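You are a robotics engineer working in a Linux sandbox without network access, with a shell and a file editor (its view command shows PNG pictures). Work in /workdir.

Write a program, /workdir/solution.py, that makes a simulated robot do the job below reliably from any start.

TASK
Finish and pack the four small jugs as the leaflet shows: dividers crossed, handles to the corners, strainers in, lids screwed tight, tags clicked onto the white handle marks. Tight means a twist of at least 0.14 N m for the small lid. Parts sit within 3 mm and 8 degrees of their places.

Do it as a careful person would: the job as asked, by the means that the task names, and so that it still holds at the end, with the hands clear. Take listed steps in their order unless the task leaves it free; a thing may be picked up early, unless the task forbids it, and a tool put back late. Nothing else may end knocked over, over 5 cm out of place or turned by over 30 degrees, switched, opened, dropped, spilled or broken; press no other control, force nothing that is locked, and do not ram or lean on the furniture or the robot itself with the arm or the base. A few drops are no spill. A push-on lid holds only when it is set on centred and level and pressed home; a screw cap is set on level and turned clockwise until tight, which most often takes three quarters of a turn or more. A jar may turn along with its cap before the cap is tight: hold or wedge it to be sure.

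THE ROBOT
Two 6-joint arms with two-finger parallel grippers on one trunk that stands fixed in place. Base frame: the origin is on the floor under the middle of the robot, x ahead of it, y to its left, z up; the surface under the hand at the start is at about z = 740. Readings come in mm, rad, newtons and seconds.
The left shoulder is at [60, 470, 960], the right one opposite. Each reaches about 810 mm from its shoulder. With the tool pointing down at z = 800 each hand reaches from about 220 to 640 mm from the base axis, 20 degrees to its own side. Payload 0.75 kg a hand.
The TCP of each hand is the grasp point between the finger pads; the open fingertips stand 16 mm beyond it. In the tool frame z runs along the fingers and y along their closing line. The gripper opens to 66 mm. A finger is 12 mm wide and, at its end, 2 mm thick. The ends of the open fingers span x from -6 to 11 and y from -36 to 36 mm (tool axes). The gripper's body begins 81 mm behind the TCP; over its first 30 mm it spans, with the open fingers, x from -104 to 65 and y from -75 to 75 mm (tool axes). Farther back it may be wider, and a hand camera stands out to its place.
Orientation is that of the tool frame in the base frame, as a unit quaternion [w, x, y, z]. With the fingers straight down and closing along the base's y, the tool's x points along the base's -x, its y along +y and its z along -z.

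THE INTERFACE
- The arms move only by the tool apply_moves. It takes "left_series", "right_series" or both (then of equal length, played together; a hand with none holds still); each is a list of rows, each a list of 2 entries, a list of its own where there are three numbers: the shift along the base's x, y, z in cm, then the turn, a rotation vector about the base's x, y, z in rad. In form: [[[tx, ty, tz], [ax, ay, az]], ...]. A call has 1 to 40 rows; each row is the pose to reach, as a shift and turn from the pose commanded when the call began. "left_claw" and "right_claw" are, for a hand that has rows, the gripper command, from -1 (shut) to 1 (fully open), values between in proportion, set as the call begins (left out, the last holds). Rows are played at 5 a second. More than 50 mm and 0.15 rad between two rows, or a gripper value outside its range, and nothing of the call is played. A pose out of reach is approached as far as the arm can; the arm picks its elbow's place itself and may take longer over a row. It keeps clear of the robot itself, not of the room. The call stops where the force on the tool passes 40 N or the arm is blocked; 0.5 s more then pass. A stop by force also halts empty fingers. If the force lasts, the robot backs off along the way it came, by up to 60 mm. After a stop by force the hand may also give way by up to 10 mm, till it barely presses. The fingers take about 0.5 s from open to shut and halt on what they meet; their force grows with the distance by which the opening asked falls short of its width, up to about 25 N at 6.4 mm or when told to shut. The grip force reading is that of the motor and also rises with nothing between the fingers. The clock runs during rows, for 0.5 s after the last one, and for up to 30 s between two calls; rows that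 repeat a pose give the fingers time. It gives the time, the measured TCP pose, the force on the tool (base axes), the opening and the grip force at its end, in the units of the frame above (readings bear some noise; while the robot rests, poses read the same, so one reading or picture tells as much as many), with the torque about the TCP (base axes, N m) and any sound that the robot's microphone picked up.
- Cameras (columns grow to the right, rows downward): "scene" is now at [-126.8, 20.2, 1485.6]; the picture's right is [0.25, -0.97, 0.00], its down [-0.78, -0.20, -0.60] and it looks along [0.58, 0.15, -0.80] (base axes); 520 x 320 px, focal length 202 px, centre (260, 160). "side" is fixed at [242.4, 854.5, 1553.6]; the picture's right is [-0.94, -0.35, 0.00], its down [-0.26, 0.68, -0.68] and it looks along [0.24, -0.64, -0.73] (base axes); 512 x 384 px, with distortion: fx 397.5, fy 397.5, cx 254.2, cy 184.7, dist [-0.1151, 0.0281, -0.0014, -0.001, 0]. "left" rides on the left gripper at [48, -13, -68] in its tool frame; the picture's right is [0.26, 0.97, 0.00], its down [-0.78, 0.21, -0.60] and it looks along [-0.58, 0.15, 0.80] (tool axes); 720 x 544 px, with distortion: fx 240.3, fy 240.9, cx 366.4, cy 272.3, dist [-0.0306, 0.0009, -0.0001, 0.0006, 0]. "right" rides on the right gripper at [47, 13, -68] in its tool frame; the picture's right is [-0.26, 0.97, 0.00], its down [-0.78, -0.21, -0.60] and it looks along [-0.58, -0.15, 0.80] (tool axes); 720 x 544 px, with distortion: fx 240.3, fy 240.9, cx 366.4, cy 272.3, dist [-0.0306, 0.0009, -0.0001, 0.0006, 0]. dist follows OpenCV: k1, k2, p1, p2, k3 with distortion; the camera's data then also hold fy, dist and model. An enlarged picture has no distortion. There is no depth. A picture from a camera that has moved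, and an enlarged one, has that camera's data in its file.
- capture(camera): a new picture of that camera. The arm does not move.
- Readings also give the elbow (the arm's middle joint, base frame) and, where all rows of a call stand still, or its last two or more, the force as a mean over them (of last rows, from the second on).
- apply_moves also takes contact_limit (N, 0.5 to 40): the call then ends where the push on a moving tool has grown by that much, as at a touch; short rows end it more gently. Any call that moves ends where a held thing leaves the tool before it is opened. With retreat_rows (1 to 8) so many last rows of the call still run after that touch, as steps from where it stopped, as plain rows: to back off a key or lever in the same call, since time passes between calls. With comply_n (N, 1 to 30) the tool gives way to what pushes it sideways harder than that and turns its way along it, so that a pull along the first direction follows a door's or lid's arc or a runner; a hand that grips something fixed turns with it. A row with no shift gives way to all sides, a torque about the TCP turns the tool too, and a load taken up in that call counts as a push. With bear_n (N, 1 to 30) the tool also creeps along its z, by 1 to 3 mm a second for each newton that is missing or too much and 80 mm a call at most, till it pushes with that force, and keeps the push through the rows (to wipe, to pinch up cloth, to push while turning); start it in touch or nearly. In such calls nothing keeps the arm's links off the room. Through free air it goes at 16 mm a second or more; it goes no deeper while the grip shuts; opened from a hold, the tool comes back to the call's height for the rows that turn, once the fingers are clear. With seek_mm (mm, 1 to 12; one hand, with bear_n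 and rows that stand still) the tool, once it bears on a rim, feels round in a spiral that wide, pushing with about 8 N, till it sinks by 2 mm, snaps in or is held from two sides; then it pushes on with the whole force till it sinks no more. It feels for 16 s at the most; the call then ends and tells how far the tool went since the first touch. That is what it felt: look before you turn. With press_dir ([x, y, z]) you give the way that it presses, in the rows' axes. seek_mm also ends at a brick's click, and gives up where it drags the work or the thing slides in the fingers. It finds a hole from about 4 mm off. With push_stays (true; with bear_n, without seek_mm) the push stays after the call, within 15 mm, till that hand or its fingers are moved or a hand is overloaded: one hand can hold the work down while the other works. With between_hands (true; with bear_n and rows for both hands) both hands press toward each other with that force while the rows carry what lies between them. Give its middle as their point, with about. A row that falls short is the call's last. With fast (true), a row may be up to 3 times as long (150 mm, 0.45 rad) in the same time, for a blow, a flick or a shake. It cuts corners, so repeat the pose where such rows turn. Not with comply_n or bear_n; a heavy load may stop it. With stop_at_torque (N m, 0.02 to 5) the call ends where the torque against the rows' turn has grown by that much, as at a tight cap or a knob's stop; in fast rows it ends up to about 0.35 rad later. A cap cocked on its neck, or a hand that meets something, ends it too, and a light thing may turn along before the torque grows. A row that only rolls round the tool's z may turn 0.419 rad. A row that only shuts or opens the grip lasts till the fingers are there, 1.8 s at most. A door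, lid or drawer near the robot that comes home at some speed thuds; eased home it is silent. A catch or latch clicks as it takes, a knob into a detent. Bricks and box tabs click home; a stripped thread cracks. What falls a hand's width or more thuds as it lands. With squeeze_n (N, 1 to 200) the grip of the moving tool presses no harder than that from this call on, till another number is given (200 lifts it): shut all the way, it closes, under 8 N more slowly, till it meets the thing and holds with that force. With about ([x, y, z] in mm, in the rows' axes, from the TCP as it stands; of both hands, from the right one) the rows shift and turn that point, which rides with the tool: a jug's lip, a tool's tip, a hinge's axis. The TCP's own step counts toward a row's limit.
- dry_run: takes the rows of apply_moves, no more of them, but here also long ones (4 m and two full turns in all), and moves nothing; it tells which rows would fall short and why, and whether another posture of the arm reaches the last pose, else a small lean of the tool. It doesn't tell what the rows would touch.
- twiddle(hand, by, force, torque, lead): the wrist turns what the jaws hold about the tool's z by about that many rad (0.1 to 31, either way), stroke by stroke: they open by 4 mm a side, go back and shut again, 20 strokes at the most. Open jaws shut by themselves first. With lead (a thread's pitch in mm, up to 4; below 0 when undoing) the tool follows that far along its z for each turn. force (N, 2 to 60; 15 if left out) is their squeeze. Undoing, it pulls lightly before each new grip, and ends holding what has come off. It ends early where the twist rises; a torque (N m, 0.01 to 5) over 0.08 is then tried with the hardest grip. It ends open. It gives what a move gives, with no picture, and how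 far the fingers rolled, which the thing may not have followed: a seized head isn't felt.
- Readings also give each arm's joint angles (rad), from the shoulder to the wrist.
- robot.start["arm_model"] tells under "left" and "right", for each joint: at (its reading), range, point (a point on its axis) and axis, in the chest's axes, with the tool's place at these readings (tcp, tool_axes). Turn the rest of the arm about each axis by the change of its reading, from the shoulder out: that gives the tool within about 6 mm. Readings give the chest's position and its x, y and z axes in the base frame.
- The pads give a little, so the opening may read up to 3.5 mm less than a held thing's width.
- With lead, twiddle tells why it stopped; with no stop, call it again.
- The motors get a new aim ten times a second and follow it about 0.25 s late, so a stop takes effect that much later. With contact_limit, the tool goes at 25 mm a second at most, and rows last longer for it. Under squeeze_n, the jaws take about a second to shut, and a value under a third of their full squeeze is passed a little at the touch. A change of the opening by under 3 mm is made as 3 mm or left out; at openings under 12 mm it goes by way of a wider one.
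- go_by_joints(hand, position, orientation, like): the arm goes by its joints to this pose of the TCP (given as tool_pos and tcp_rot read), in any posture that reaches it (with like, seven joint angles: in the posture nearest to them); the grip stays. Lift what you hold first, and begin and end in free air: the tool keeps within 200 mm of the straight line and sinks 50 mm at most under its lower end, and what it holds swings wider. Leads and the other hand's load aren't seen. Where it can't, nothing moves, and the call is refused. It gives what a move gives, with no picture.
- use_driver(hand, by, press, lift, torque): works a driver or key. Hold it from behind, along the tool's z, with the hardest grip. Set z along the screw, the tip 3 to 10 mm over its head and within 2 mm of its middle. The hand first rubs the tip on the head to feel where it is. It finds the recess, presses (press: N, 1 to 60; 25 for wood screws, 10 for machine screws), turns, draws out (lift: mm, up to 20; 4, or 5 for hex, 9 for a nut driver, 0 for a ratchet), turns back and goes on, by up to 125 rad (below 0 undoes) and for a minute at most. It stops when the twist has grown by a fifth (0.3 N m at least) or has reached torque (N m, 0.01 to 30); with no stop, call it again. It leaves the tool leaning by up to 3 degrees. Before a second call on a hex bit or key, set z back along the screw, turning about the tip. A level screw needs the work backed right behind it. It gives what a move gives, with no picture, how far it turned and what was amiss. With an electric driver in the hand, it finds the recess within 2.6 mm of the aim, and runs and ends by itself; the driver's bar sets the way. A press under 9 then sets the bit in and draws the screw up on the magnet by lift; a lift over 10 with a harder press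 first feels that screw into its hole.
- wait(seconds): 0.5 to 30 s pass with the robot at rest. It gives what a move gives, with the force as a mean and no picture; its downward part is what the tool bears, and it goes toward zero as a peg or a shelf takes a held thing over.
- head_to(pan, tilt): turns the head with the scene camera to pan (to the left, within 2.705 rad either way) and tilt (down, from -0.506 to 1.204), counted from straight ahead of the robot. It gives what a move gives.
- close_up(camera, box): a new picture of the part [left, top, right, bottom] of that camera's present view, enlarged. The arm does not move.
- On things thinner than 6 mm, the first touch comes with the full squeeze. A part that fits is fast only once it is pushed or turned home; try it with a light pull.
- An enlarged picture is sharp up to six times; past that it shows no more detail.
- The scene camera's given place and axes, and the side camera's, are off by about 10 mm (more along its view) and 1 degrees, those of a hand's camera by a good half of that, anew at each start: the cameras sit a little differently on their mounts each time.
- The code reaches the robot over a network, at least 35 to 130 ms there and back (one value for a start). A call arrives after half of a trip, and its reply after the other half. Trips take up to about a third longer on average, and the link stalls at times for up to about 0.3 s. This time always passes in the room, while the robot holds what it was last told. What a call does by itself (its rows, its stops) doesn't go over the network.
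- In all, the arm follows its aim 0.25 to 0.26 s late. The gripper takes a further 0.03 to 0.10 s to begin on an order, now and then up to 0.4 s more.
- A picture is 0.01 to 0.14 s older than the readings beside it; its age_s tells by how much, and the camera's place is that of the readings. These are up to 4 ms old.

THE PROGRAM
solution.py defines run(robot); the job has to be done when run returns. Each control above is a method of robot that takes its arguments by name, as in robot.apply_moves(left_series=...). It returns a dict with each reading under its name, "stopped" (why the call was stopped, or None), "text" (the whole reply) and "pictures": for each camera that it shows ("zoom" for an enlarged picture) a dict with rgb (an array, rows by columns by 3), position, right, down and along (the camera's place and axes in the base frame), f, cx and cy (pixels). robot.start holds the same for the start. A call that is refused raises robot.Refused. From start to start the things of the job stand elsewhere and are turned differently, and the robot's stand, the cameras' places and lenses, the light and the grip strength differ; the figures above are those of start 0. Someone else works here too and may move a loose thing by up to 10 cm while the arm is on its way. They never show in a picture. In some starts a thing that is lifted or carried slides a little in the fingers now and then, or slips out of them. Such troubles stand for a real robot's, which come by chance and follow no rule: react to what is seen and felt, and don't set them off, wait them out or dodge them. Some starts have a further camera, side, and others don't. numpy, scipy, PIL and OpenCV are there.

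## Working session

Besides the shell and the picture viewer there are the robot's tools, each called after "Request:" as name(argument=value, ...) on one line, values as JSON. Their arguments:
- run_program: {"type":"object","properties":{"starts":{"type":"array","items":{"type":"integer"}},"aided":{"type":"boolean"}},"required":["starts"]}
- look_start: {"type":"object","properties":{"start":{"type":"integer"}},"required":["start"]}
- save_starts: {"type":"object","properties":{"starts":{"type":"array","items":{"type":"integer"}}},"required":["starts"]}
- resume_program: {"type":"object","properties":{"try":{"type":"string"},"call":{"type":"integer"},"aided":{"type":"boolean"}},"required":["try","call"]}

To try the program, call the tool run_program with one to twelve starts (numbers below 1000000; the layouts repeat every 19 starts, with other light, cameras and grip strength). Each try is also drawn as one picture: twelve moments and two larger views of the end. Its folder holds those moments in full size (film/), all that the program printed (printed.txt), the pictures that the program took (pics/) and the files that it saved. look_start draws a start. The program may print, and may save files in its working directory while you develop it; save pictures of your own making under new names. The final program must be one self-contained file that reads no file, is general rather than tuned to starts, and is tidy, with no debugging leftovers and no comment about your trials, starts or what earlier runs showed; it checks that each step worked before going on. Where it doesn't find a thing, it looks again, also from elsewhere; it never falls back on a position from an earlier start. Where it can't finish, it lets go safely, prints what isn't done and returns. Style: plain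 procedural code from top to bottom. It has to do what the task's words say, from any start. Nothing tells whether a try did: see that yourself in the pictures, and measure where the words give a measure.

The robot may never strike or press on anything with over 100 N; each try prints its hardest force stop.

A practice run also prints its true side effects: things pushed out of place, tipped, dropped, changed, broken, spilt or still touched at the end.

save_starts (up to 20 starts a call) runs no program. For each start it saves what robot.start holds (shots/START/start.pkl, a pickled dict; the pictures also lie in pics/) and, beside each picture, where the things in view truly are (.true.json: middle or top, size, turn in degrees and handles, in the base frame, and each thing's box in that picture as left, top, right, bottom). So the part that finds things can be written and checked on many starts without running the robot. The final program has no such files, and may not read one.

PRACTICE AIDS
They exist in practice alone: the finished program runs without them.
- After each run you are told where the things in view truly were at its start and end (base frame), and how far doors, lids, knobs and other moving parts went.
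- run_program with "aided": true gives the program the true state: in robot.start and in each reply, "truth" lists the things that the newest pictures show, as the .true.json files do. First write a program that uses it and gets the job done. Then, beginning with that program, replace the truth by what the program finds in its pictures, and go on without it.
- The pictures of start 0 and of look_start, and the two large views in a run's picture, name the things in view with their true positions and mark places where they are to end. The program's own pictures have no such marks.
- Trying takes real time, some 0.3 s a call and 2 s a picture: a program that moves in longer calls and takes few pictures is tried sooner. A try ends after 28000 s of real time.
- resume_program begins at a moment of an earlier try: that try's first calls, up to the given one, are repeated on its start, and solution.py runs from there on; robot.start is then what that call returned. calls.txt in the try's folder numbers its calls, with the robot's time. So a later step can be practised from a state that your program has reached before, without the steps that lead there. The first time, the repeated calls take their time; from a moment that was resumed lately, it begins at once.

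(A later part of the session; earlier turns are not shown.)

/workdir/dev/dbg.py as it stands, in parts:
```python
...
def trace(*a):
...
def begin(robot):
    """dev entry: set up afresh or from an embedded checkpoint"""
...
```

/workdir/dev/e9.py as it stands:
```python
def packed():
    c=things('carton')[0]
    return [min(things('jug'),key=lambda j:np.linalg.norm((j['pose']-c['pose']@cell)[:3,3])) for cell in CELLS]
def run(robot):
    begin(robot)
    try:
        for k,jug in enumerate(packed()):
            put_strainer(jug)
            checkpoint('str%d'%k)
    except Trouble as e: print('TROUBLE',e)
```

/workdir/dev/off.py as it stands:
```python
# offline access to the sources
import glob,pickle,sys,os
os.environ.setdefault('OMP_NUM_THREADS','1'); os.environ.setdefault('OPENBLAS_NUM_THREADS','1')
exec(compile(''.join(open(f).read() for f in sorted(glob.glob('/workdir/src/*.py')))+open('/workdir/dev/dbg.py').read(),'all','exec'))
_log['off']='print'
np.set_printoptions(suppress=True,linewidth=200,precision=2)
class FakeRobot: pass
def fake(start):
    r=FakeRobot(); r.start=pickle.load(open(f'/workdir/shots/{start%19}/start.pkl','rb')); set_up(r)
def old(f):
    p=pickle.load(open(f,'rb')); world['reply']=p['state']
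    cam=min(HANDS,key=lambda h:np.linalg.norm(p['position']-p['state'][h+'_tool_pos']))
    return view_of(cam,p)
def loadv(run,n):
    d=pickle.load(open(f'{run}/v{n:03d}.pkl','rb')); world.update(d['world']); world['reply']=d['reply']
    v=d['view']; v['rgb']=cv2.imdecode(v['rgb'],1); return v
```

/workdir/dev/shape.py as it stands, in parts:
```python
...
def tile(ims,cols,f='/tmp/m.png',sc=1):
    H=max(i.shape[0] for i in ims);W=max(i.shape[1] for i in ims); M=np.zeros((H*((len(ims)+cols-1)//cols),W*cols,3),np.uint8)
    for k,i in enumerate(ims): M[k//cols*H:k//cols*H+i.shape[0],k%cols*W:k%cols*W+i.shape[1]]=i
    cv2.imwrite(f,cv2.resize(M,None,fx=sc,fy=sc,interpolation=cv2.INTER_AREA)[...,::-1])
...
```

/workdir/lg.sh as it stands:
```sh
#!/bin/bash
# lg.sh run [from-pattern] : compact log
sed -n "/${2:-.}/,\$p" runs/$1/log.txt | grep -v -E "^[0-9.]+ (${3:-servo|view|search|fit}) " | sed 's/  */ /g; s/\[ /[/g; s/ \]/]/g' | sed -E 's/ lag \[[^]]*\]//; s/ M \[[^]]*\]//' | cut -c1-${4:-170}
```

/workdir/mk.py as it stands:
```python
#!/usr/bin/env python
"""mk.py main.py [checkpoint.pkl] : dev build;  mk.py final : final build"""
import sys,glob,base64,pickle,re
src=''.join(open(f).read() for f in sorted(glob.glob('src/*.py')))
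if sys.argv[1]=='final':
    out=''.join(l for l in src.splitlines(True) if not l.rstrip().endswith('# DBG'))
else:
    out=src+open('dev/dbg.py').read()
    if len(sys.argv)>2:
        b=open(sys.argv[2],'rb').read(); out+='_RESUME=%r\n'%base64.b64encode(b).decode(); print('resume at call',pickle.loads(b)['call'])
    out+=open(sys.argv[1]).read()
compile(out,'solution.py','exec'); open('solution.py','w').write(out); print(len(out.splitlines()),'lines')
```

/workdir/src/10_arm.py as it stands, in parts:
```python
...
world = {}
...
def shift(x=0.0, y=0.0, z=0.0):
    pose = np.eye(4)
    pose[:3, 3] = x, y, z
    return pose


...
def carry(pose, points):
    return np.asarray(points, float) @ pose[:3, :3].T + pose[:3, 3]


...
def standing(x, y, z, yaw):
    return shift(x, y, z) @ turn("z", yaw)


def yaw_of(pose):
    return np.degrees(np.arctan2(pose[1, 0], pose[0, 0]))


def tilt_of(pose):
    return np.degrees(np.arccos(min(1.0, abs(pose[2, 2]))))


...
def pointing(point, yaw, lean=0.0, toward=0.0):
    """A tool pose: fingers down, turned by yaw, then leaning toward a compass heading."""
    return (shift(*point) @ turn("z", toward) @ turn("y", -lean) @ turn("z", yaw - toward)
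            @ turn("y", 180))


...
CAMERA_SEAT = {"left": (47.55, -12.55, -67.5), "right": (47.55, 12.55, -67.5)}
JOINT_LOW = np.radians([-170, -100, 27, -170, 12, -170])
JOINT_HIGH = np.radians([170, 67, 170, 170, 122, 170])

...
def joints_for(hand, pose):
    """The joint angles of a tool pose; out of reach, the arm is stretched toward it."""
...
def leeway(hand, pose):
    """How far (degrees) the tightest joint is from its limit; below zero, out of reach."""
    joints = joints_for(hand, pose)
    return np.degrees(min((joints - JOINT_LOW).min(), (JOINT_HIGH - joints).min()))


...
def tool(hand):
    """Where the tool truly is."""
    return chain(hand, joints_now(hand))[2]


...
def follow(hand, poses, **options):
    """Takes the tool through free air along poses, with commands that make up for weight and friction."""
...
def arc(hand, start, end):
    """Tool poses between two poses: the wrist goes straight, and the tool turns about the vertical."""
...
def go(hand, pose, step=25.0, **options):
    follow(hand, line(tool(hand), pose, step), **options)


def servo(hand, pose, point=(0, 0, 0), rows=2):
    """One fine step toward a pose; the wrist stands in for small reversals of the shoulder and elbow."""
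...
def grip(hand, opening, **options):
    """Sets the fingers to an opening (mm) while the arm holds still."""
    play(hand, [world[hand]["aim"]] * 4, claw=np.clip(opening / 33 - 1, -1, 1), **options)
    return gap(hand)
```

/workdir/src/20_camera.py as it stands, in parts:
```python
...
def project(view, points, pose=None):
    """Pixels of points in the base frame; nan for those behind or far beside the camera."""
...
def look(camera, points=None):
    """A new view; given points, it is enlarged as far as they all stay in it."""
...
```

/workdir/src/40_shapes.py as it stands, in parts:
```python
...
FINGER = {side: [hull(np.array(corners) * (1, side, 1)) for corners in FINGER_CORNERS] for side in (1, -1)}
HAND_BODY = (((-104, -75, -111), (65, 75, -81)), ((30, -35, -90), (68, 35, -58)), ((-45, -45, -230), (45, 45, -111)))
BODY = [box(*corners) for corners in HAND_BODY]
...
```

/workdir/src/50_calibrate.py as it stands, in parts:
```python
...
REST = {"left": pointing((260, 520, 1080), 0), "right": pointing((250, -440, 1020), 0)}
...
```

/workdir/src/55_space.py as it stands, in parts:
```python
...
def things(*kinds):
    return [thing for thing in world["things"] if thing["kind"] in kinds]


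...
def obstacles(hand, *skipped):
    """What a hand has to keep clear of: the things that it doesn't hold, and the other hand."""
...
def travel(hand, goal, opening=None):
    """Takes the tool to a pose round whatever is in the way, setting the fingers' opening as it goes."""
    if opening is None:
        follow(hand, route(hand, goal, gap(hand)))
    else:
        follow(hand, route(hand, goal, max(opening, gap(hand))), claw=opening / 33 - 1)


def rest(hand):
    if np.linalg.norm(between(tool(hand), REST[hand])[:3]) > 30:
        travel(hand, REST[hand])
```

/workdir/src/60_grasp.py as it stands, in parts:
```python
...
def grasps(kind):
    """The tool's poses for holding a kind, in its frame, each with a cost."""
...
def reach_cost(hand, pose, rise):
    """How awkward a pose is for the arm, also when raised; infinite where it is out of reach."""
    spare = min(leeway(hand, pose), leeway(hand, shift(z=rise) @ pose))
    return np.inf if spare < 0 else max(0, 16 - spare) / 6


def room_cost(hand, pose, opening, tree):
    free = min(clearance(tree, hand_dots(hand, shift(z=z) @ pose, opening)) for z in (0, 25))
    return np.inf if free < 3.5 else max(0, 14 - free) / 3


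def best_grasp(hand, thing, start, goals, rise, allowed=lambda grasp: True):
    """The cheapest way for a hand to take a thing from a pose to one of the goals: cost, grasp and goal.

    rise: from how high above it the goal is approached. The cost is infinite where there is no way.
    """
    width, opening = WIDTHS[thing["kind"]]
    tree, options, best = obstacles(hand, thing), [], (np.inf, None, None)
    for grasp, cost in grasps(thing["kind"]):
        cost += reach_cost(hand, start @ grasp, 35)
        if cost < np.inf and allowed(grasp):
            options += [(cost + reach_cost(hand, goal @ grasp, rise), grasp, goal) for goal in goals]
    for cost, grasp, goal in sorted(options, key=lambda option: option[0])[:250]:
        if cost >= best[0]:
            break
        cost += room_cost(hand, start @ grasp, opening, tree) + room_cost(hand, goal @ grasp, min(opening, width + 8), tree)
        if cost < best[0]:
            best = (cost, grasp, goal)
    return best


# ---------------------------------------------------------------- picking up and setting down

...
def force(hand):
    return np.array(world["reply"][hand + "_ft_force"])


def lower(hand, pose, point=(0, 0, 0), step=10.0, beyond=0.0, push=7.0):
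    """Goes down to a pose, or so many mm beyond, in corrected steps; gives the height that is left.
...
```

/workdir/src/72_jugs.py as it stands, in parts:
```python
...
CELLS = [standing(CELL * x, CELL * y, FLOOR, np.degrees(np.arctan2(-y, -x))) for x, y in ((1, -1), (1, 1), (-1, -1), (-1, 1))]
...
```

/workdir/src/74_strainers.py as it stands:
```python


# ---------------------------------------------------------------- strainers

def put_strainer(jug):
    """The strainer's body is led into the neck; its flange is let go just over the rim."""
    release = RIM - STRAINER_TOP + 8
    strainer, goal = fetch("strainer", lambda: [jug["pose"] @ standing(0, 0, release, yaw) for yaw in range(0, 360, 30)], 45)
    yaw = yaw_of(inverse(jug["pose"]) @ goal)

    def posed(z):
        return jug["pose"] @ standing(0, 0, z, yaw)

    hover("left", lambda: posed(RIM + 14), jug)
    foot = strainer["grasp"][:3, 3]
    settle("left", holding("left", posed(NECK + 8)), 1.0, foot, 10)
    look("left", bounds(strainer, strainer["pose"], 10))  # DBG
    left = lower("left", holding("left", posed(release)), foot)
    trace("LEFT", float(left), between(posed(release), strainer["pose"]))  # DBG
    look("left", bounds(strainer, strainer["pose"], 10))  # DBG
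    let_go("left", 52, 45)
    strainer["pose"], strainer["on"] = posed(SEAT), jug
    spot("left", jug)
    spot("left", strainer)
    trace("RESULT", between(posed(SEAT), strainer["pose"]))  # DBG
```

View /tmp/m.png

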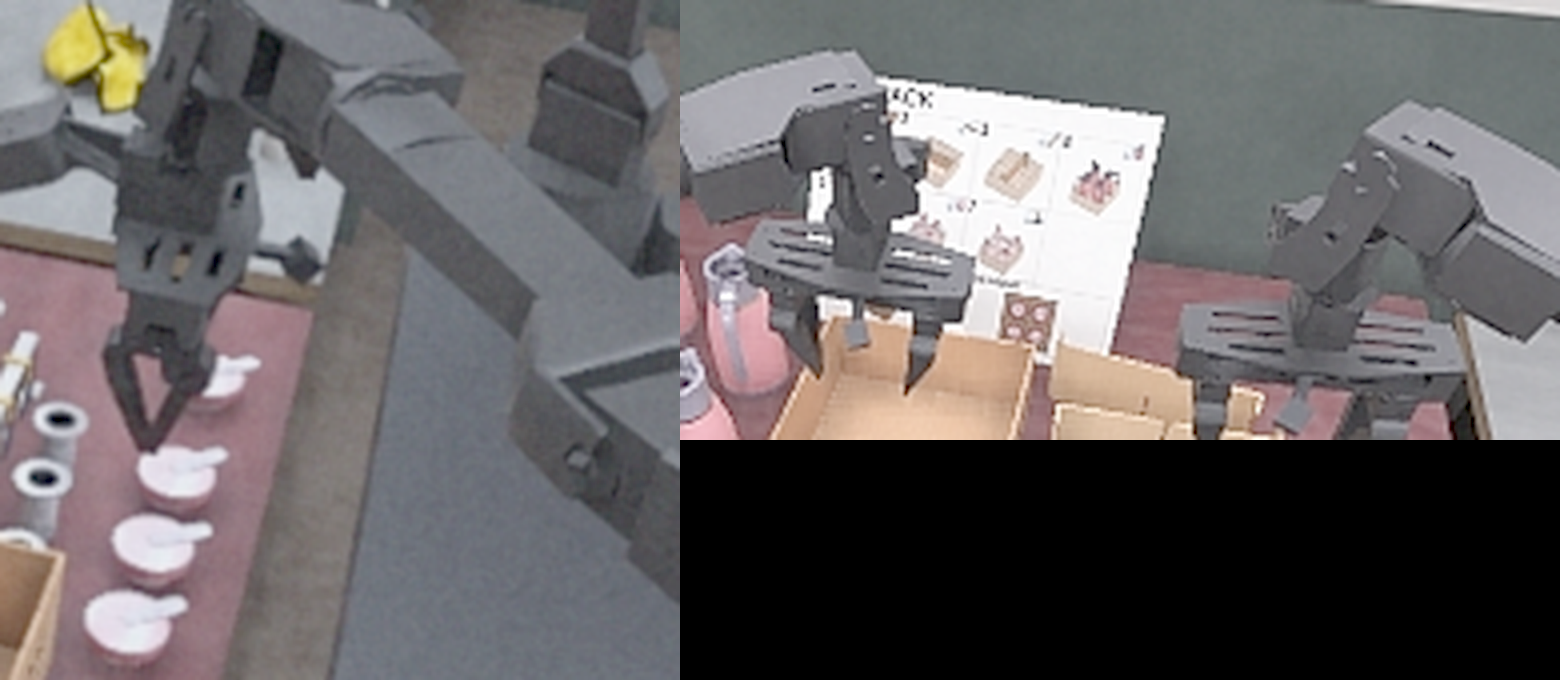

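```bash
cd /workdir && cat > dev/t2.py <<'E'
exec(open('/workdir/dev/off.py').read())
r=pickle.load(open('runs/016_start0/cp_jug3.pkl','rb'))['reply']
v=loadv('runs/018_start0',79); world['reply']=r
s=min(things('strainer'),key=lambda t:abs(t['pose'][1,3]))
c=things('carton')[0]; jug=min(things('jug'),key=lambda j:np.linalg.norm((j['pose']-c['pose']@CELLS[0])[:3,3]))
print(jug['pose'][:3,3])
for pos in ((369,1),(402,24),(407,-57)):
  s['pose'][:2,3]=pos
  tree=obstacles('left',s,*things('strainer'))
  out=[]
  for g,cost in grasps('strainer'):
    P=s['pose']@g; r=reach_cost('left',P,35)
    rg=min(reach_cost('left',jug['pose']@standing(0,0,126,y)@g,45) for y in range(0,360,30))
    if r<np.inf and rg<np.inf and room_cost('left',P,56,tree)<9: out.append('%d/%d:%.1f,%.1f,%.1f'%(yaw_of(g),tilt_of(g),r,rg,room_cost('left',P,56,tree)))
  print(pos,*out)
E
timeout 100 python dev/t2.py | head -50
```

```text
[534.88 134.54 747.15]
(369, 1) 180/32:0.0,0.0,3.2 -150/32:0.9,0.0,0.0 59/7:1.1,1.3,1.3 59/15:2.1,0.0,0.0 89/7:1.8,1.3,0.0 120/7:2.5,1.3,1.9
(402, 24)
(407, -57) 180/24:2.0,0.0,0.0 180/32:1.5,0.0,0.0 89/15:1.7,0.0,3.2 89/24:0.7,0.0,3.2 120/15:1.1,0.0,2.0 120/24:0.0,0.0,1.6 -29/15:1.2,0.0,0.0 149/15:1.5,0.0,0.0 149/24:0.4,0.0,0.1 149/32:0.0,0.0,2.8
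```

```bash
cd /workdir && cat > dev/e10.py <<'E'
def run(robot):
    begin(robot); h='left'
    rest('left')
    # the left hand in front of the right camera
    for yaw in (0,-90):
        travel('left',pointing((270,60,1000),yaw))
        if yaw==0:
            P=pointing((250,-130,1085),90,55,90); trace('lee',float(leeway('right',P))); follow('right',arc('right',tool('right'),P))
        look('right')
    follow('right',arc('right',tool('right'),REST['right']))
    # does the -x side of the body touch the table when it leans over?
    for lean in (55,):
        P=pointing((560,520,830),180,lean,0); trace('lee',float(leeway(h,P)),P[:3,0],P[:3,2])
        follow(h,arc(h,tool(h),shift(z=200)@P)); go(h,P)
        for z in (810,795,785,775,765,758):
            servo(h,shift(z=z-830)@P); trace('corner',carry(tool(h),(-104,0,-81)),carry(tool(h),(0,0,16)),force(h))
            if force(h)[2]>9: break
        go(h,P)
E
python mk.py dev/e10.py runs/016_start0/cp_jug3.pkl; cat > dev/t3.py <<'E'
exec(open('/workdir/dev/off.py').read())
v=loadv('runs/018_start0',79)
for P,h in ((pointing((250,-130,1085),90,55,90),'right'),(pointing((560,520,830),180,55,0),'left'),(pointing((560,520,830),0,55,0),'left')):
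    print(leeway(h,P),np.degrees(joints_for(h,P)),P[:3,0],P[:3,2], carry(P@world[h]['mount'],[(0,0,0),(0,0,200)]))
E
python dev/t3.py
```

```text
resume at call 294
1681 lines
36.11886818003758 [ 42.88 -17.57 119.97  53.73  48.12 -74.  ] [-0.   -0.57 -0.82] [ 0.    0.82 -0.57] [[ 234.79 -218.51 1083.26]
 [ 262.52  -20.44 1084.8 ]]
6.645674180439292 [   8.45   26.37  122.86 -163.35   24.86  -10.31] [ 0.57 -0.    0.82] [ 0.82  0.   -0.57] [[537.3  533.87 911.15]
 [601.76 503.76 724.24]]
0.3051808011676084 [   8.45   26.37  122.86 -163.35   24.86  169.69] [-0.57  0.   -0.82] [ 0.82  0.   -0.57] [[475.98 506.13 823.58]
 [673.67 536.24 826.93]]
```

Request:
resume_program(try="016_start0", call=294)

```text
start 0: the program ran to its end; ended at 439 s after 16 calls; force stops 0; side effects: none; picture: runs/019_start0/film.png
truly, at the start (base frame, mm): display carton middle [489.0, 194.0, 790.0], turned -90.0 degrees; card divider middle [535.0, -90.0, 785.0], turned -90.0 degrees; card divider middle [618.0, -72.0, 785.0], turned -99.0 degrees; small jug middle [383.0, 412.0, 826.0], turned -2.0 degrees; tea strainer middle [404.0, 26.0, 767.0], turned -86.0 degrees; small jug middle [353.0, 533.0, 826.0], turned -5.0 degrees; tea strainer middle [407.0, -57.0, 767.0], turned -103.0 degrees; small jug middle [566.0, 418.0, 826.0], turned 19.0 degrees; tea strainer middle [412.0, -131.0, 767.0], turned -92.0 degrees; small jug middle [632.0, 583.0, 826.0], turned -9.0 degrees; tea strainer middle [515.0, -258.0, 767.0], turned -88.0 degrees; small lid middle [311.0, 36.0, 756.0], turned 38.0 degrees; clip tag middle [460.0, -14.0, 780.0], turned -90.0 degrees; small lid middle [311.0, -52.0, 756.0], turned 32.0 degrees; clip tag middle [460.0, -68.0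, 780.0], turned -90.0 degrees; small lid middle [312.0, -141.0, 756.0], turned 43.0 degrees
truly, at the end (base frame, mm): display carton middle [485.0, 194.0, 790.0], turned -90.0 degrees; card divider middle [486.0, 192.0, 789.0], turned -90.0 degrees; card divider middle [486.0, 193.0, 789.0], turned 0.0 degrees; small jug middle [551.0, 122.0, 830.0], turned 135.0 degrees; tea strainer middle [404.0, 26.0, 767.0], turned -86.0 degrees; small jug middle [416.0, 127.0, 830.0], turned 45.0 degrees; tea strainer middle [407.0, -57.0, 767.0], turned -103.0 degrees; small jug middle [552.0, 262.0, 830.0], turned -135.0 degrees; tea strainer middle [412.0, -131.0, 767.0], turned -92.0 degrees; small jug middle [416.0, 262.0, 830.0], turned -45.0 degrees; tea strainer middle [515.0, -258.0, 767.0], turned -88.0 degrees; small lid middle [311.0, 36.0, 756.0], turned 38.0 degrees; clip tag middle [460.0, -14.0, 780.0], turned -90.0 degrees; small lid middle [311.0, -52.0, 756.0], turned 32.0 degrees; clip tag middle [460.0, -68.0, 780.0], turned -90.0 degrees; small lid middle [312.0, -141.0, 756.0], turned 43.0 degrees
```

```bash
cd /workdir && grep -E "corner|lee" runs/019_start0/log.txt | cut -c1-150; cat > dev/t3.py <<'E'
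exec(open('/workdir/dev/off.py').read()); exec(open('/workdir/dev/shape.py').read())
ims=[]
for n in (76,77):
    v=loadv('runs/019_start0',n); im=(255*(v['rgb']/255.)**.5).astype(np.uint8).copy()
    T=v['tools']['left']
    for lo,hi in HAND_BODY:
        C=np.array(list(itertools.product(*zip(lo,hi))),float)
        for i in range(8):
            for j in range(i):
                if (C[i]!=C[j]).sum()==1:
                    p=project(v,carry(T,np.linspace(C[i],C[j],12)))
                    if np.isfinite(p).all(): cv2.polylines(im,[p.astype(np.int32)],False,(0,255,0),1)
    ims.append(im[40:440,130:630])
tile(ims,2,sc=1.5)
E
python dev/t3.py
```

```text
403.1 lee 36.12
417.4 lee 6.65 [ 0.57 -0.    0.82] [ 0.82  0.   -0.57]
432.6 corner [429.71 515.63 770.76] [568.92 517.4  799.78] [-5.2 -0.2  3. ]
433.8 corner [431.74 518.55 756.15] [570.94 517.44 785.23] [-5.5 -0.3  4.2]
434.9 corner [435.63 521.19 746.99] [574.71 521.36 776.66] [-5.9 -0.4  3.5]
436.1 corner [434.24 520.56 737.75] [573.39 521.38 767.08] [-3.3  0.4  5.6]
437.3 corner [434.89 520.52 731.81] [573.73 521.69 762.62] [-16.2   0.4  32.2]
```

View /tmp/m.png

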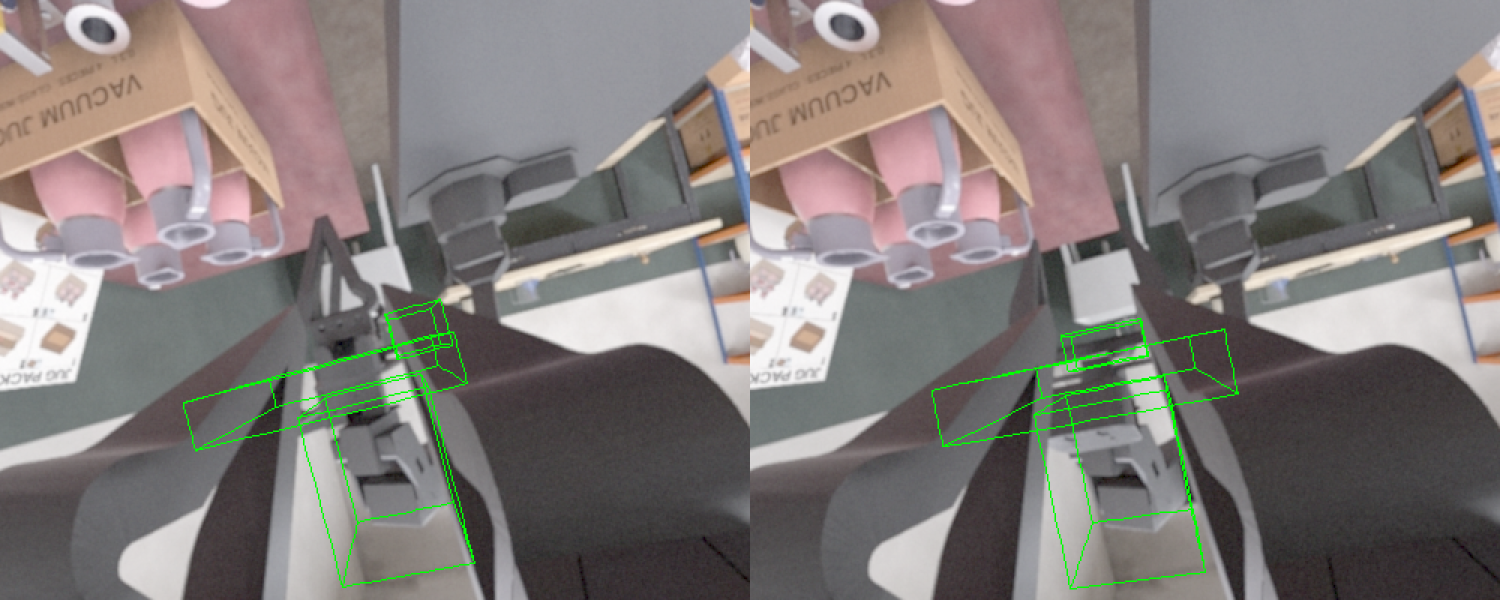

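```bash
cd /workdir && cat > dev/e10.py <<'E'
def run(robot):
    begin(robot); h='left'
    rest('left'); grip(h,0)
    for lean,yaw in ((55,135),(55,-135),(55,112),(40,180),(62,180)):
        P=pointing((600,520,830),yaw,lean,0); trace('lee',float(leeway(h,P)))
        if leeway(h,P)<0: continue
        follow(h,arc(h,tool(h),shift(z=100)@P)); go(h,shift(z=-20)@P)
        left=lower(h,shift(z=742-830)@P,step=4,push=6)
        trace('corner',lean,yaw,'TCP above table',float(left),'up in tool',tool(h)[2,:3],force(h))
        go(h,shift(z=100)@P)
E
python mk.py dev/e10.py runs/016_start0/cp_jug3.pkl
```

```text
resume at call 294
1673 lines
```

Request:
resume_program(try="016_start0", call=294)

```text
start 0: the program crashed; ended at 465 s after 49 calls; force stops 1, the hardest at 40 N; side effects: none; picture: runs/020_start0/film.png
truly, at the start (base frame, mm): display carton middle [489.0, 194.0, 790.0], turned -90.0 degrees; card divider middle [535.0, -90.0, 785.0], turned -90.0 degrees; card divider middle [618.0, -72.0, 785.0], turned -99.0 degrees; small jug middle [383.0, 412.0, 826.0], turned -2.0 degrees; tea strainer middle [404.0, 26.0, 767.0], turned -86.0 degrees; small jug middle [353.0, 533.0, 826.0], turned -5.0 degrees; tea strainer middle [407.0, -57.0, 767.0], turned -103.0 degrees; small jug middle [566.0, 418.0, 826.0], turned 19.0 degrees; tea strainer middle [412.0, -131.0, 767.0], turned -92.0 degrees; small jug middle [632.0, 583.0, 826.0], turned -9.0 degrees; tea strainer middle [515.0, -258.0, 767.0], turned -88.0 degrees; small lid middle [311.0, 36.0, 756.0], turned 38.0 degrees; clip tag middle [460.0, -14.0, 780.0], turned -90.0 degrees; small lid middle [311.0, -52.0, 756.0], turned 32.0 degrees; clip tag middle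 [460.0, -68.0, 780.0], turned -90.0 degrees; small lid middle [312.0, -141.0, 756.0], turned 43.0 degrees
truly, at the end (base frame, mm): display carton middle [485.0, 194.0, 790.0], turned -90.0 degrees; card divider middle [486.0, 192.0, 789.0], turned -90.0 degrees; card divider middle [486.0, 193.0, 789.0], turned 0.0 degrees; small jug middle [551.0, 122.0, 830.0], turned 135.0 degrees; tea strainer middle [404.0, 26.0, 767.0], turned -86.0 degrees; small jug middle [416.0, 127.0, 830.0], turned 45.0 degrees; tea strainer middle [407.0, -57.0, 767.0], turned -103.0 degrees; small jug middle [552.0, 262.0, 830.0], turned -135.0 degrees; tea strainer middle [412.0, -131.0, 767.0], turned -92.0 degrees; small jug middle [416.0, 262.0, 830.0], turned -45.0 degrees; tea strainer middle [515.0, -258.0, 767.0], turned -88.0 degrees; small lid middle [311.0, 36.0, 756.0], turned 38.0 degrees; clip tag middle [460.0, -14.0, 780.0], turned -90.0 degrees; small lid middle [311.0, -52.0, 756.0], turned 32.0 degrees; clip tag middle [460.0, -68.0, 780.0], turned -90.0 degrees; small lid middle [312.0, -141.0, 756.0], turned 43.0 degrees
Traceback (most recent call last):
  File "solution.py", line 1670, in run
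    follow(h,arc(h,tool(h),shift(z=100)@P)); go(h,shift(z=-20)@P)
                                             ~~^^^^^^^^^^^^^^^^^^
  File "solution.py", line 311, in go
    follow(hand, line(tool(hand), pose, step), **options)
    ~~~~~~^^^^^^^^^^^^^^^^^^^^^^^^^^^^^^^^^^^^^^^^^^^^^^^
  File "solution.py", line 282, in follow
    raise Trouble("the %s arm was stopped: %s" % (hand, stopped))
<run_path>.Trouble: the left arm was stopped: stopped in row 10 (left hand): the force on the tool passed its limit at 40 N (the readings are from after the stop); the commanded pose is now the measured one
```

```bash
cd /workdir && grep -E "corner|lee" runs/020_start0/log.txt | cut -c1-150; grep -B8 "corner 55 135" runs/020_start0/log.txt | grep play | sed -E 's/ lag \[[^]]*\]//' | cut -c1-150
```

```text
400.2 lee 7.89
424.9 corner 55 135 TCP above table 13.23 up in tool [ 0.57 -0.59 -0.57] [-0.4  0.4  2.1]
427.1 lee 7.89
454.8 corner 55 -135 TCP above table 13.84 up in tool [ 0.57  0.59 -0.57] [-5.1  1.4  6. ]
457.0 lee 7.89
422.3 play left 2 {} at [601.19 519.21 758.18] F [-2.7, 0.2, 3.4] M [0.04, 0.14, -0.02] gap 0.00 19.40 
423.2 play left 2 {} at [599.63 518.4  755.24] F [-2.9, -1.4, 5.6] M [0.11, 0.36, 0.02] gap 0.00 19.20 
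424.2 play left 2 {} at [600.34 519.2  755.23] F [-11.0, -3.1, 15.0] M [0.71, 1.57, 0.68] gap 0.00 18.80 
424.9 play left 1 {} at [600.71 519.6  755.31] F [-0.4, 0.4, 2.1] M [0.03, 0.21, -0.06] gap 0.00 19.50 
```

```bash
cd /workdir && tail -5 runs/020_start0/log.txt | cut -c1-330
```

```text
454.8 corner 55 -135 TCP above table 13.84 up in tool [ 0.57  0.59 -0.57] [-5.1  1.4  6. ]
457.0 play left 8 {} at [612.63 496.27 922.87] lag [-3.18 -5.76 13.2  -2.44  3.2  -1.83] F [1.3, 1.1, -4.1] M [0.1, 0.01, 0.21] gap 0.00 18.80 
457.0 lee 7.89
462.7 play left 26 {} at [589.02 521.16 922.26] lag [-0.51 -5.51 21.45  0.43  4.56  1.78] F [7.5, 0.8, -2.6] M [0.03, 0.2, -0.01] gap 0.00 18.50 
465.2 play left 10 {} at [461.78 563.65 758.92] lag [ 35.75 -13.69  62.98   0.29  -5.91  -0.19] F [1.6, -0.2, 0.5] M [0.08, 0.04, -0.03] gap 0.00 0.00 ['stops so far: 1, the hardest at 40 N', 'stopped in row 10 (left hand): the force on the tool passed its limit at 40 N (the readings are from after the stop); the commanded pose 
```

```bash
cd /workdir && python - <<'E'
p='/workdir/src/40_shapes.py'; s=open(p).read()
s=s.replace("HAND_BODY = (((-104, -75, -111), (65, 75, -81)), ((30, -35, -90), (68, 35, -58)), ((-45, -45, -230), (45, 45, -111)))",
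"HAND_BODY = (((-35, -75, -111), (35, 75, -81)), ((-104, -25, -135), (-35, 25, -85)), ((30, -28, -90), (68, 28, -56)),\n             ((-45, -45, -230), (45, 45, -111)))")
open(p,'w').write(s)
p='/workdir/src/10_arm.py'; s=open(p).read()
s=s.replace("[-170, -100, 27, -170, 12, -170]","[-170, -100, 27, -100, 12, -170]").replace("[170, 67, 170, 170, 122, 170]","[170, 67, 170, 100, 122, 170]")
open(p,'w').write(s)
p='/workdir/src/60_grasp.py'; s=open(p).read()
a=s.index("    tree, options, best = obstacles(hand, thing)"); b=s.index("    return best\n")
s=s[:a]+'''    tree, options, best = obstacles(hand, thing), [], (np.inf, None, None)
    for grasp, cost in grasps(thing["kind"]):
        cost += reach_cost(hand, start @ grasp, 35)
        if cost < np.inf and allowed(grasp):
            ends = sorted((reach_cost(hand, goal @ grasp, rise), k) for k, goal in enumerate(goals))
            options.append((cost, grasp, ends))
    for cost, grasp, ends in sorted(options, key=lambda option: option[0] + option[2][0][0]):
        if cost + ends[0][0] >= best[0]:
            break
        cost += room_cost(hand, start @ grasp, opening, tree)
        for end, k in ends:
            if cost + end < best[0]:
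                total = cost + end + room_cost(hand, goals[k] @ grasp, min(opening, width + 8), tree)
                best = min(best, (total, grasp, goals[k]), key=lambda option: option[0])
'''+s[b:]
open(p,'w').write(s)
E
timeout 100 python dev/t2.py | cut -c1-600; python mk.py dev/e9.py runs/016_start0/cp_jug3.pkl
```

```text
[534.88 134.54 747.15]
(369, 1) 180/32:0.0,0.0,1.3 -150/7:0.3,2.2,1.3 -150/15:0.4,0.0,0.0 -150/24:0.6,0.0,0.0 -150/32:0.9,0.0,0.0 30/7:0.3,1.3,1.8 30/15:0.4,0.0,0.2 -120/15:1.8,0.0,3.3 59/7:1.1,1.3,0.8 59/15:2.1,0.0,0.0 89/7:1.8,1.3,0.0 120/7:0.0,2.2,3.4 120/7:2.5,1.3,0.3 -29/7:1.5,2.2,3.3 149/7:2.0,1.3,2.3
(402, 24) -150/32:0.6,0.0,3.5 -120/15:1.6,0.0,2.3 59/15:1.8,0.0,2.6
(407, -57) 180/24:2.0,0.0,0.0 180/32:1.5,0.0,0.0 89/15:1.7,0.0,3.2 89/24:0.7,0.0,3.2 120/15:1.1,0.0,2.0 120/24:0.0,0.0,1.6 120/32:0.0,0.0,1.9 -29/15:1.2,0.0,0.0 149/15:1.5,0.0,0.0 149/24:0.4,0.0,0.0 149/32:0.0,0.0,0.0
resume at call 294
1677 lines
```

Request:
resume_program(try="016_start0", call=294)

```text
start 0: the program ran to its end; ended at 442 s after 31 calls; force stops 0; side effects: none; picture: runs/021_start0/film.png
truly, at the start (base frame, mm): display carton middle [489.0, 194.0, 790.0], turned -90.0 degrees; card divider middle [535.0, -90.0, 785.0], turned -90.0 degrees; card divider middle [618.0, -72.0, 785.0], turned -99.0 degrees; small jug middle [383.0, 412.0, 826.0], turned -2.0 degrees; tea strainer middle [404.0, 26.0, 767.0], turned -86.0 degrees; small jug middle [353.0, 533.0, 826.0], turned -5.0 degrees; tea strainer middle [407.0, -57.0, 767.0], turned -103.0 degrees; small jug middle [566.0, 418.0, 826.0], turned 19.0 degrees; tea strainer middle [412.0, -131.0, 767.0], turned -92.0 degrees; small jug middle [632.0, 583.0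, 826.0], turned -9.0 degrees; tea strainer middle [515.0, -258.0, 767.0], turned -88.0 degrees; small lid middle [311.0, 36.0, 756.0], turned 38.0 degrees; clip tag middle [460.0, -14.0, 780.0], turned -90.0 degrees; small lid middle [311.0, -52.0, 756.0], turned 32.0 degrees; clip tag middle [460.0, -68.0, 780.0], turned -90.0 degrees; small lid middle [312.0, -141.0, 756.0], turned 43.0 degrees
truly, at the end (base frame, mm): display carton middle [485.0, 194.0, 790.0], turned -90.0 degrees; card divider middle [486.0, 192.0, 789.0], turned -90.0 degrees; card divider middle [486.0, 193.0, 789.0], turned 0.0 degrees; small jug middle [551.0, 122.0, 830.0], turned 135.0 degrees; tea strainer middle [372.0, 1.0, 767.0], turned -86.0 degrees; small jug middle [416.0, 127.0, 830.0], turned 45.0 degrees; tea strainer middle [407.0, -57.0, 767.0], turned -103.0 degrees; small jug middle [552.0, 262.0, 830.0], turned -135.0 degrees; tea strainer middle [412.0, -131.0, 767.0], turned -92.0 degrees; small jug middle [416.0, 262.0, 830.0], turned -45.0 degrees; tea strainer middle [515.0, -258.0, 767.0], turned -88.0 degrees; small lid middle [311.0, 36.0, 756.0], turned 38.0 degrees; clip tag middle [460.0, -14.0, 780.0], turned -90.0 degrees; small lid middle [311.0, -52.0, 756.0], turned 32.0 degrees; clip tag middle [460.0, -68.0, 780.0], turned -90.0 degrees; small lid middle [312.0, -141.0, 756.0], turned 43.0 degrees
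TROUBLE the left hand could not take a strainer
```

```bash
cd /workdir && ./lg.sh 021_start0 . 'servo|search|fit|play|route' 150 | head -90
```

```text
394.9 PLAN strainer [402. 24. 740.] inf
399.4 PICK right strainer 2.40 [-0.67 -1.16 64.44] lean 24.00 yaw -120.00
408.4 view 76 right
408.4 match strainer [402.02 23.61 739.67] 0.01 0.02 by [0.02 -0.39 -0.33 -0.02 -0.02 0.01] found 0.80 0.80
410.1 view 77 right
410.1 match strainer [401.97 23.74 739.67] 0.01 0.03 by [-0.05 0.12 -0. -0.02 -0.03 0.] found 0.84 0.84
420.4 view 78 right
420.4 hold strainer pose [373.72 1.76 775.82] 0.21 tilt 1.54 found 0.97
437.8 view 79 right
437.8 match strainer [369.26 -1.58 739.63] -0.19 0.02 by [-1.13 0.13 -0.37 -0.02 -0.02 0.01] found 0.77 0.77
```

```bash
cd /workdir && sed -i 's/standing(0, 0, release, yaw) for yaw in range(0, 360, 30)\], 45)/standing(0, 0, release + 12, yaw) for yaw in range(0, 360, 30)], 35)/' src/74_strainers.py && cat > dev/t2.py <<'E'
exec(open('/workdir/dev/off.py').read())
import time
d=pickle.load(open('runs/016_start0/cp_jug3.pkl','rb')); world.update(d['world']); world['reply']=d['reply']
c=things('carton')[0]
for cell in CELLS:
  jug=min(things('jug'),key=lambda j:np.linalg.norm((j['pose']-c['pose']@cell)[:3,3]))
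  for s in things('strainer'):
    t=time.time(); r=best_grasp('left',s,s['pose'],[jug['pose']@standing(0,0,138,y) for y in range(0,360,30)],35)
    print(s['pose'][:2,3],'%.1f'%r[0],r[1] is not None and round(tilt_of(r[1])),'%.1fs'%(time.time()-t),end=' | ')
  print()
E
timeout 100 python dev/t2.py; python mk.py dev/e9.py runs/016_start0/cp_jug3.pkl
```

```text
[404. -60.] 3.3 16 0.1s | [402.  24.] 6.0 16 0.4s | [ 408. -134.] 8.6 32 0.0s | [ 510. -262.] inf False 0.0s | 
[404. -60.] 3.2 16 0.1s | [402.  24.] 5.9 16 0.5s | [ 408. -134.] 8.5 32 0.0s | [ 510. -262.] inf False 0.0s | 
[404. -60.] 3.2 16 0.1s | [402.  24.] 5.9 16 0.5s | [ 408. -134.] 8.6 32 0.0s | [ 510. -262.] inf False 0.0s | 
[404. -60.] 3.3 16 0.2s | [402.  24.] 5.9 16 0.5s | [ 408. -134.] 8.5 32 0.0s | [ 510. -262.] inf False 0.0s | 
resume at call 294
1677 lines
```

Request:
resume_program(try="016_start0", call=294)

```text
start 0: the program ran to its end; ended at 654 s after 183 calls; force stops 0; side effects: none; picture: runs/022_start0/film.png
truly, at the start (base frame, mm): display carton middle [489.0, 194.0, 790.0], turned -90.0 degrees; card divider middle [535.0, -90.0, 785.0], turned -90.0 degrees; card divider middle [618.0, -72.0, 785.0], turned -99.0 degrees; small jug middle [383.0, 412.0, 826.0], turned -2.0 degrees; tea strainer middle [404.0, 26.0, 767.0], turned -86.0 degrees; small jug middle [353.0, 533.0, 826.0], turned -5.0 degrees; tea strainer middle [407.0, -57.0, 767.0], turned -103.0 degrees; small jug middle [566.0, 418.0, 826.0], turned 19.0 degrees; tea strainer middle [412.0, -131.0, 767.0], turned -92.0 degrees; small jug middle [632.0, 583.0, 826.0], turned -9.0 degrees; tea strainer middle [515.0, -258.0, 767.0], turned -88.0 degrees; small lid middle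 [311.0, 36.0, 756.0], turned 38.0 degrees; clip tag middle [460.0, -14.0, 780.0], turned -90.0 degrees; small lid middle [311.0, -52.0, 756.0], turned 32.0 degrees; clip tag middle [460.0, -68.0, 780.0], turned -90.0 degrees; small lid middle [312.0, -141.0, 756.0], turned 43.0 degrees
truly, at the end (base frame, mm): display carton middle [485.0, 193.0, 790.0], turned -90.0 degrees; card divider middle [489.0, 195.0, 789.0], turned -89.0 degrees; card divider middle [489.0, 195.0, 789.0], turned -15.0 degrees; small jug middle [551.0, 121.0, 830.0], turned 136.0 degrees; tea strainer middle [537.0, 136.0, 876.0], turned -157.0 degrees; small jug middle [430.0, 124.0, 830.0], turned 43.0 degrees; tea strainer middle [537.0, 247.0, 876.0], turned -173.0 degrees; small jug middle [552.0, 262.0, 830.0], turned -135.0 degrees; tea strainer middle [446.0, 138.0, 876.0], turned -118.0 degrees; small jug middle [419.0, 270.0, 830.0], turned -37.0 degrees; tea strainer middle [437.0, 259.0, 876.0], turned -97.0 degrees; small lid middle [311.0, 36.0, 756.0], turned 38.0 degrees; clip tag middle [460.0, -14.0, 780.0], turned -90.0 degrees; small lid middle [311.0, -52.0, 756.0], turned 32.0 degrees; clip tag middle [460.0, -68.0, 780.0], turned -90.0 degrees; small lid middle [312.0, -141.0, 756.0], turned 43.0 degrees
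```

```bash
cd /workdir && ./lg.sh 022_start0 . 'servo|search|fit|play|route' 130 | grep -v " view " | head -90
```

```text
394.9 PLAN strainer [402. 24. 740.] 5.90
394.9 PICK left strainer 5.90 [0.13 0.23 64.52] lean 16.00 yaw -120.00
402.1 match strainer [401.54 25.95 741.48] -0.04 0.03 by [-0.46 1.95 1.48 0.01 -0.03 -0.04] found 0.95 0.95
403.7 match strainer [401.47 25.68 742.22] -0.05 0.02 by [-0.07 -0.27 0.74 -0. -0.02 -0.01] found 0.94 0.94
418.4 hold strainer pose [534.29 134.83 929.93] -76.08 tilt 1.46 found 0.73
418.4 match jug [534.85 134.04 746.95] 134.83 0.18 by [-0.03 -0.5 -0.2 -0.16 -0.08 0.57] found 0.81 0.81
431.6 LEFT 0.99 [0.61 0.07 1.07 -0.13 -0.11 -0.12]
435.2 match jug [533.93 132.99 746.73] 135.76 0.16 by [-0.92 -1.05 -0.21 -0.15 -0.05 0.93] found 0.72 0.72
435.2 match strainer [535.06 134.24 851.36] -74.22 0.01 by [1.13 1.25 -0.57 -0.01 0.01 0.02] found 0.98 0.98
435.2 RESULT [1.13 1.25 -0.57 0. 0. 0.02]
435.2 checkpoint str0 call 327
435.2 PLAN strainer [404. -60. 740.] 3.06
435.2 PICK left strainer 3.06 [-5.48 3.16 62.63] lean 16.00 yaw -30.00
445.9 match strainer [402.49 -58.59 741.4] -0.04 0.01 by [-1.51 1.41 1.4 -0. 0.01 -0.04] found 1.00 1.00
447.3 match strainer [402.8 -58.55 742.33] -0.07 0.01 by [0.3 0.03 0.93 -0. 0.01 -0.02] found 0.93 0.93
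473.8 hold strainer pose [541.1 244.71 931.63] -75.11 tilt 1.34 found 0.92
473.8 match jug [536.99 245.71 746.52] -135.90 0.03 by [-0.19 0.33 -0.14 -0.03 -0.01 0.28] found 0.76 0.76
490.3 LEFT 1.19 [-1.2 1.43 1.19 0.16 0.54 0.08]
493.9 match jug [536.98 245.76 746.27] -135.88 0.03 by [-0.01 0.05 -0.25 -0.01 -0.03 0.02] found 0.81 0.81
493.9 match strainer [535.73 245.69 850.72] -75.85 0.01 by [-1.25 -0.07 -0.75 -0.01 -0. 0.02] found 0.98 0.98
493.9 RESULT [-1.25 -0.07 -0.75 0. 0. 0.02]
493.9 checkpoint str1 call 369
493.9 PLAN strainer [408. -134. 740.] 8.49
498.5 PICK right strainer 0.80 [1.86 0. 64.37] lean 8.00 yaw 180.00
504.9 match strainer [407.87 -133.64 740.45] -0.01 0.02 by [-0.13 0.36 0.45 -0.01 -0.02 -0.01] found 0.89 0.89
506.6 match strainer [407.74 -133.57 740.78] -0.02 0.02 by [-0.12 0.07 0.33 -0.01 -0.02 -0.01] found 0.89 0.89
519.9 hold strainer pose [387.86 -1.84 772.14] 45.11 tilt 0.42 found 0.94
529.0 match strainer [387.85 -0.5 739.71] 44.86 0.01 by [-1.19 0.36 -0.29 -0.01 -0.01 0.01] found 0.93 0.93
533.7 PICK left strainer 2.00 [-1.71 -2.97 64.] lean 0.00 yaw 60.00
540.0 match strainer [387.93 0.11 741.24] 44.82 0.03 by [0.08 0.61 1.53 -0.02 -0.01 -0.05] found 1.00 1.00
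541.6 match strainer [387.93 0.11 741.24] 44.82 0.00 by [0. 0. 0. 0. 0. 0.] found 0.00 0.23
541.6 found strainer (415 -89 0: 0.68) (435 -51 0: 0.25) (321 -25 0: 0.25) (403 -55 0: 0.21) (421 -123 0: 0.20)
541.6 match strainer [414.78 -89.05 740.85] -0.02 0.02 by [-1.16 0.84 0.85 -0.02 -0. -0.02] found 0.96 0.96
541.6 PICK left strainer 5.60 [-2.53 1.46 64.14] lean 32.00 yaw 150.00
546.1 match strainer [413.85 -85.2 742.49] -0.06 0.06 by [-0.93 3.85 1.64 -0.04 -0.04 -0.04] found 0.97 0.97
547.7 match strainer [414.03 -85.19 743.25] -0.07 0.04 by [0.18 0.01 0.77 -0.04 -0.02 -0.01] found 0.96 0.96
564.3 hold strainer pose [429.58 139.38 935.16] -77.07 tilt 1.72 found 0.83
564.3 match jug [429.3 140.58 746.62] 44.77 0.08 by [0.56 0.52 -0.33 -0.01 -0.08 0.87] found 0.74 0.74
571.9 LEFT -0.40 [-0.71 -1.55 -0.35 -0.48 0.47 0.42]
580.1 match jug [429.3 140.58 746.62] 44.77 0.00 by [0. 0. 0. 0. 0. 0.] found 0.00 0.20
580.1 match strainer [429.3 140.58 851.82] -75.23 0.00 by [0. 0. 0. 0. 0. 0.] found 0.00 0.18
580.1 RESULT [-0. 0. 0. 0. 0. 0.]
580.1 checkpoint str2 call 428
580.1 PLAN strainer [510. -262. 740.] inf
586.3 PICK right strainer 0.80 [1.86 0. 64.37] lean 8.00 yaw 180.00
593.3 match strainer [510.22 -262.64 741.34] -0.04 0.03 by [0.22 -0.64 1.34 -0.01 -0.03 -0.04] found 0.92 0.92
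595.0 match strainer [509.95 -262.67 742.23] -0.06 0.03 by [-0.27 -0.03 0.89 -0.01 -0.03 -0.02] found 0.91 0.91
606.9 hold strainer pose [387.73 1.39 773.12] 45.12 tilt 0.56 found 0.94
615.0 match strainer [389.61 1.17 739.62] 44.67 0.01 by [-1.18 0.43 -0.38 -0.01 -0.01 0.01] found 0.95 0.95
619.9 PICK left strainer 2.02 [1.86 0. 64.37] lean 8.00 yaw 180.00
626.1 match strainer [389.7 3.26 741.21] 44.63 0.03 by [0.09 2.09 1.59 0.01 -0.02 -0.04] found 0.94 0.94
627.6 match strainer [389.51 2.94 742.22] 44.61 0.02 by [-0.19 -0.32 1. 0.01 -0.02 -0.02] found 0.91 0.91
639.2 hold strainer pose [428.36 244.15 932.44] -16.00 tilt 0.82 found 0.84
639.2 match jug [434.19 256.02 746.15] -38.88 0.20 by [4.48 9.19 -0.1 -0.19 -0.06 7.17] found 0.86 0.86
641.7 hold strainer pose [432.22 255.98 929.45] -8.99 tilt 0.44 found 0.75
641.7 match jug [434.11 256.28 746.16] -38.76 0.20 by [-0.08 0.26 0. -0.19 -0.08 0.12] found 0.82 0.82
650.1 LEFT 0.83 [1.13 -0.1 0.82 -0.09 -0.25 0.03]
653.8 match jug [434.55 256.78 746.2] -38.05 0.17 by [0.45 0.5 0.04 -0.16 -0.04 0.71] found 0.81 0.81
653.8 match strainer [436.08 258.41 850.55] -8.02 0.02 by [1.52 1.64 -0.85 -0.01 0.02 0.03] found 0.94 0.94
653.8 RESULT [1.52 1.64 -0.85 0. 0. 0.03]
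653.8 checkpoint str3 call 477
```

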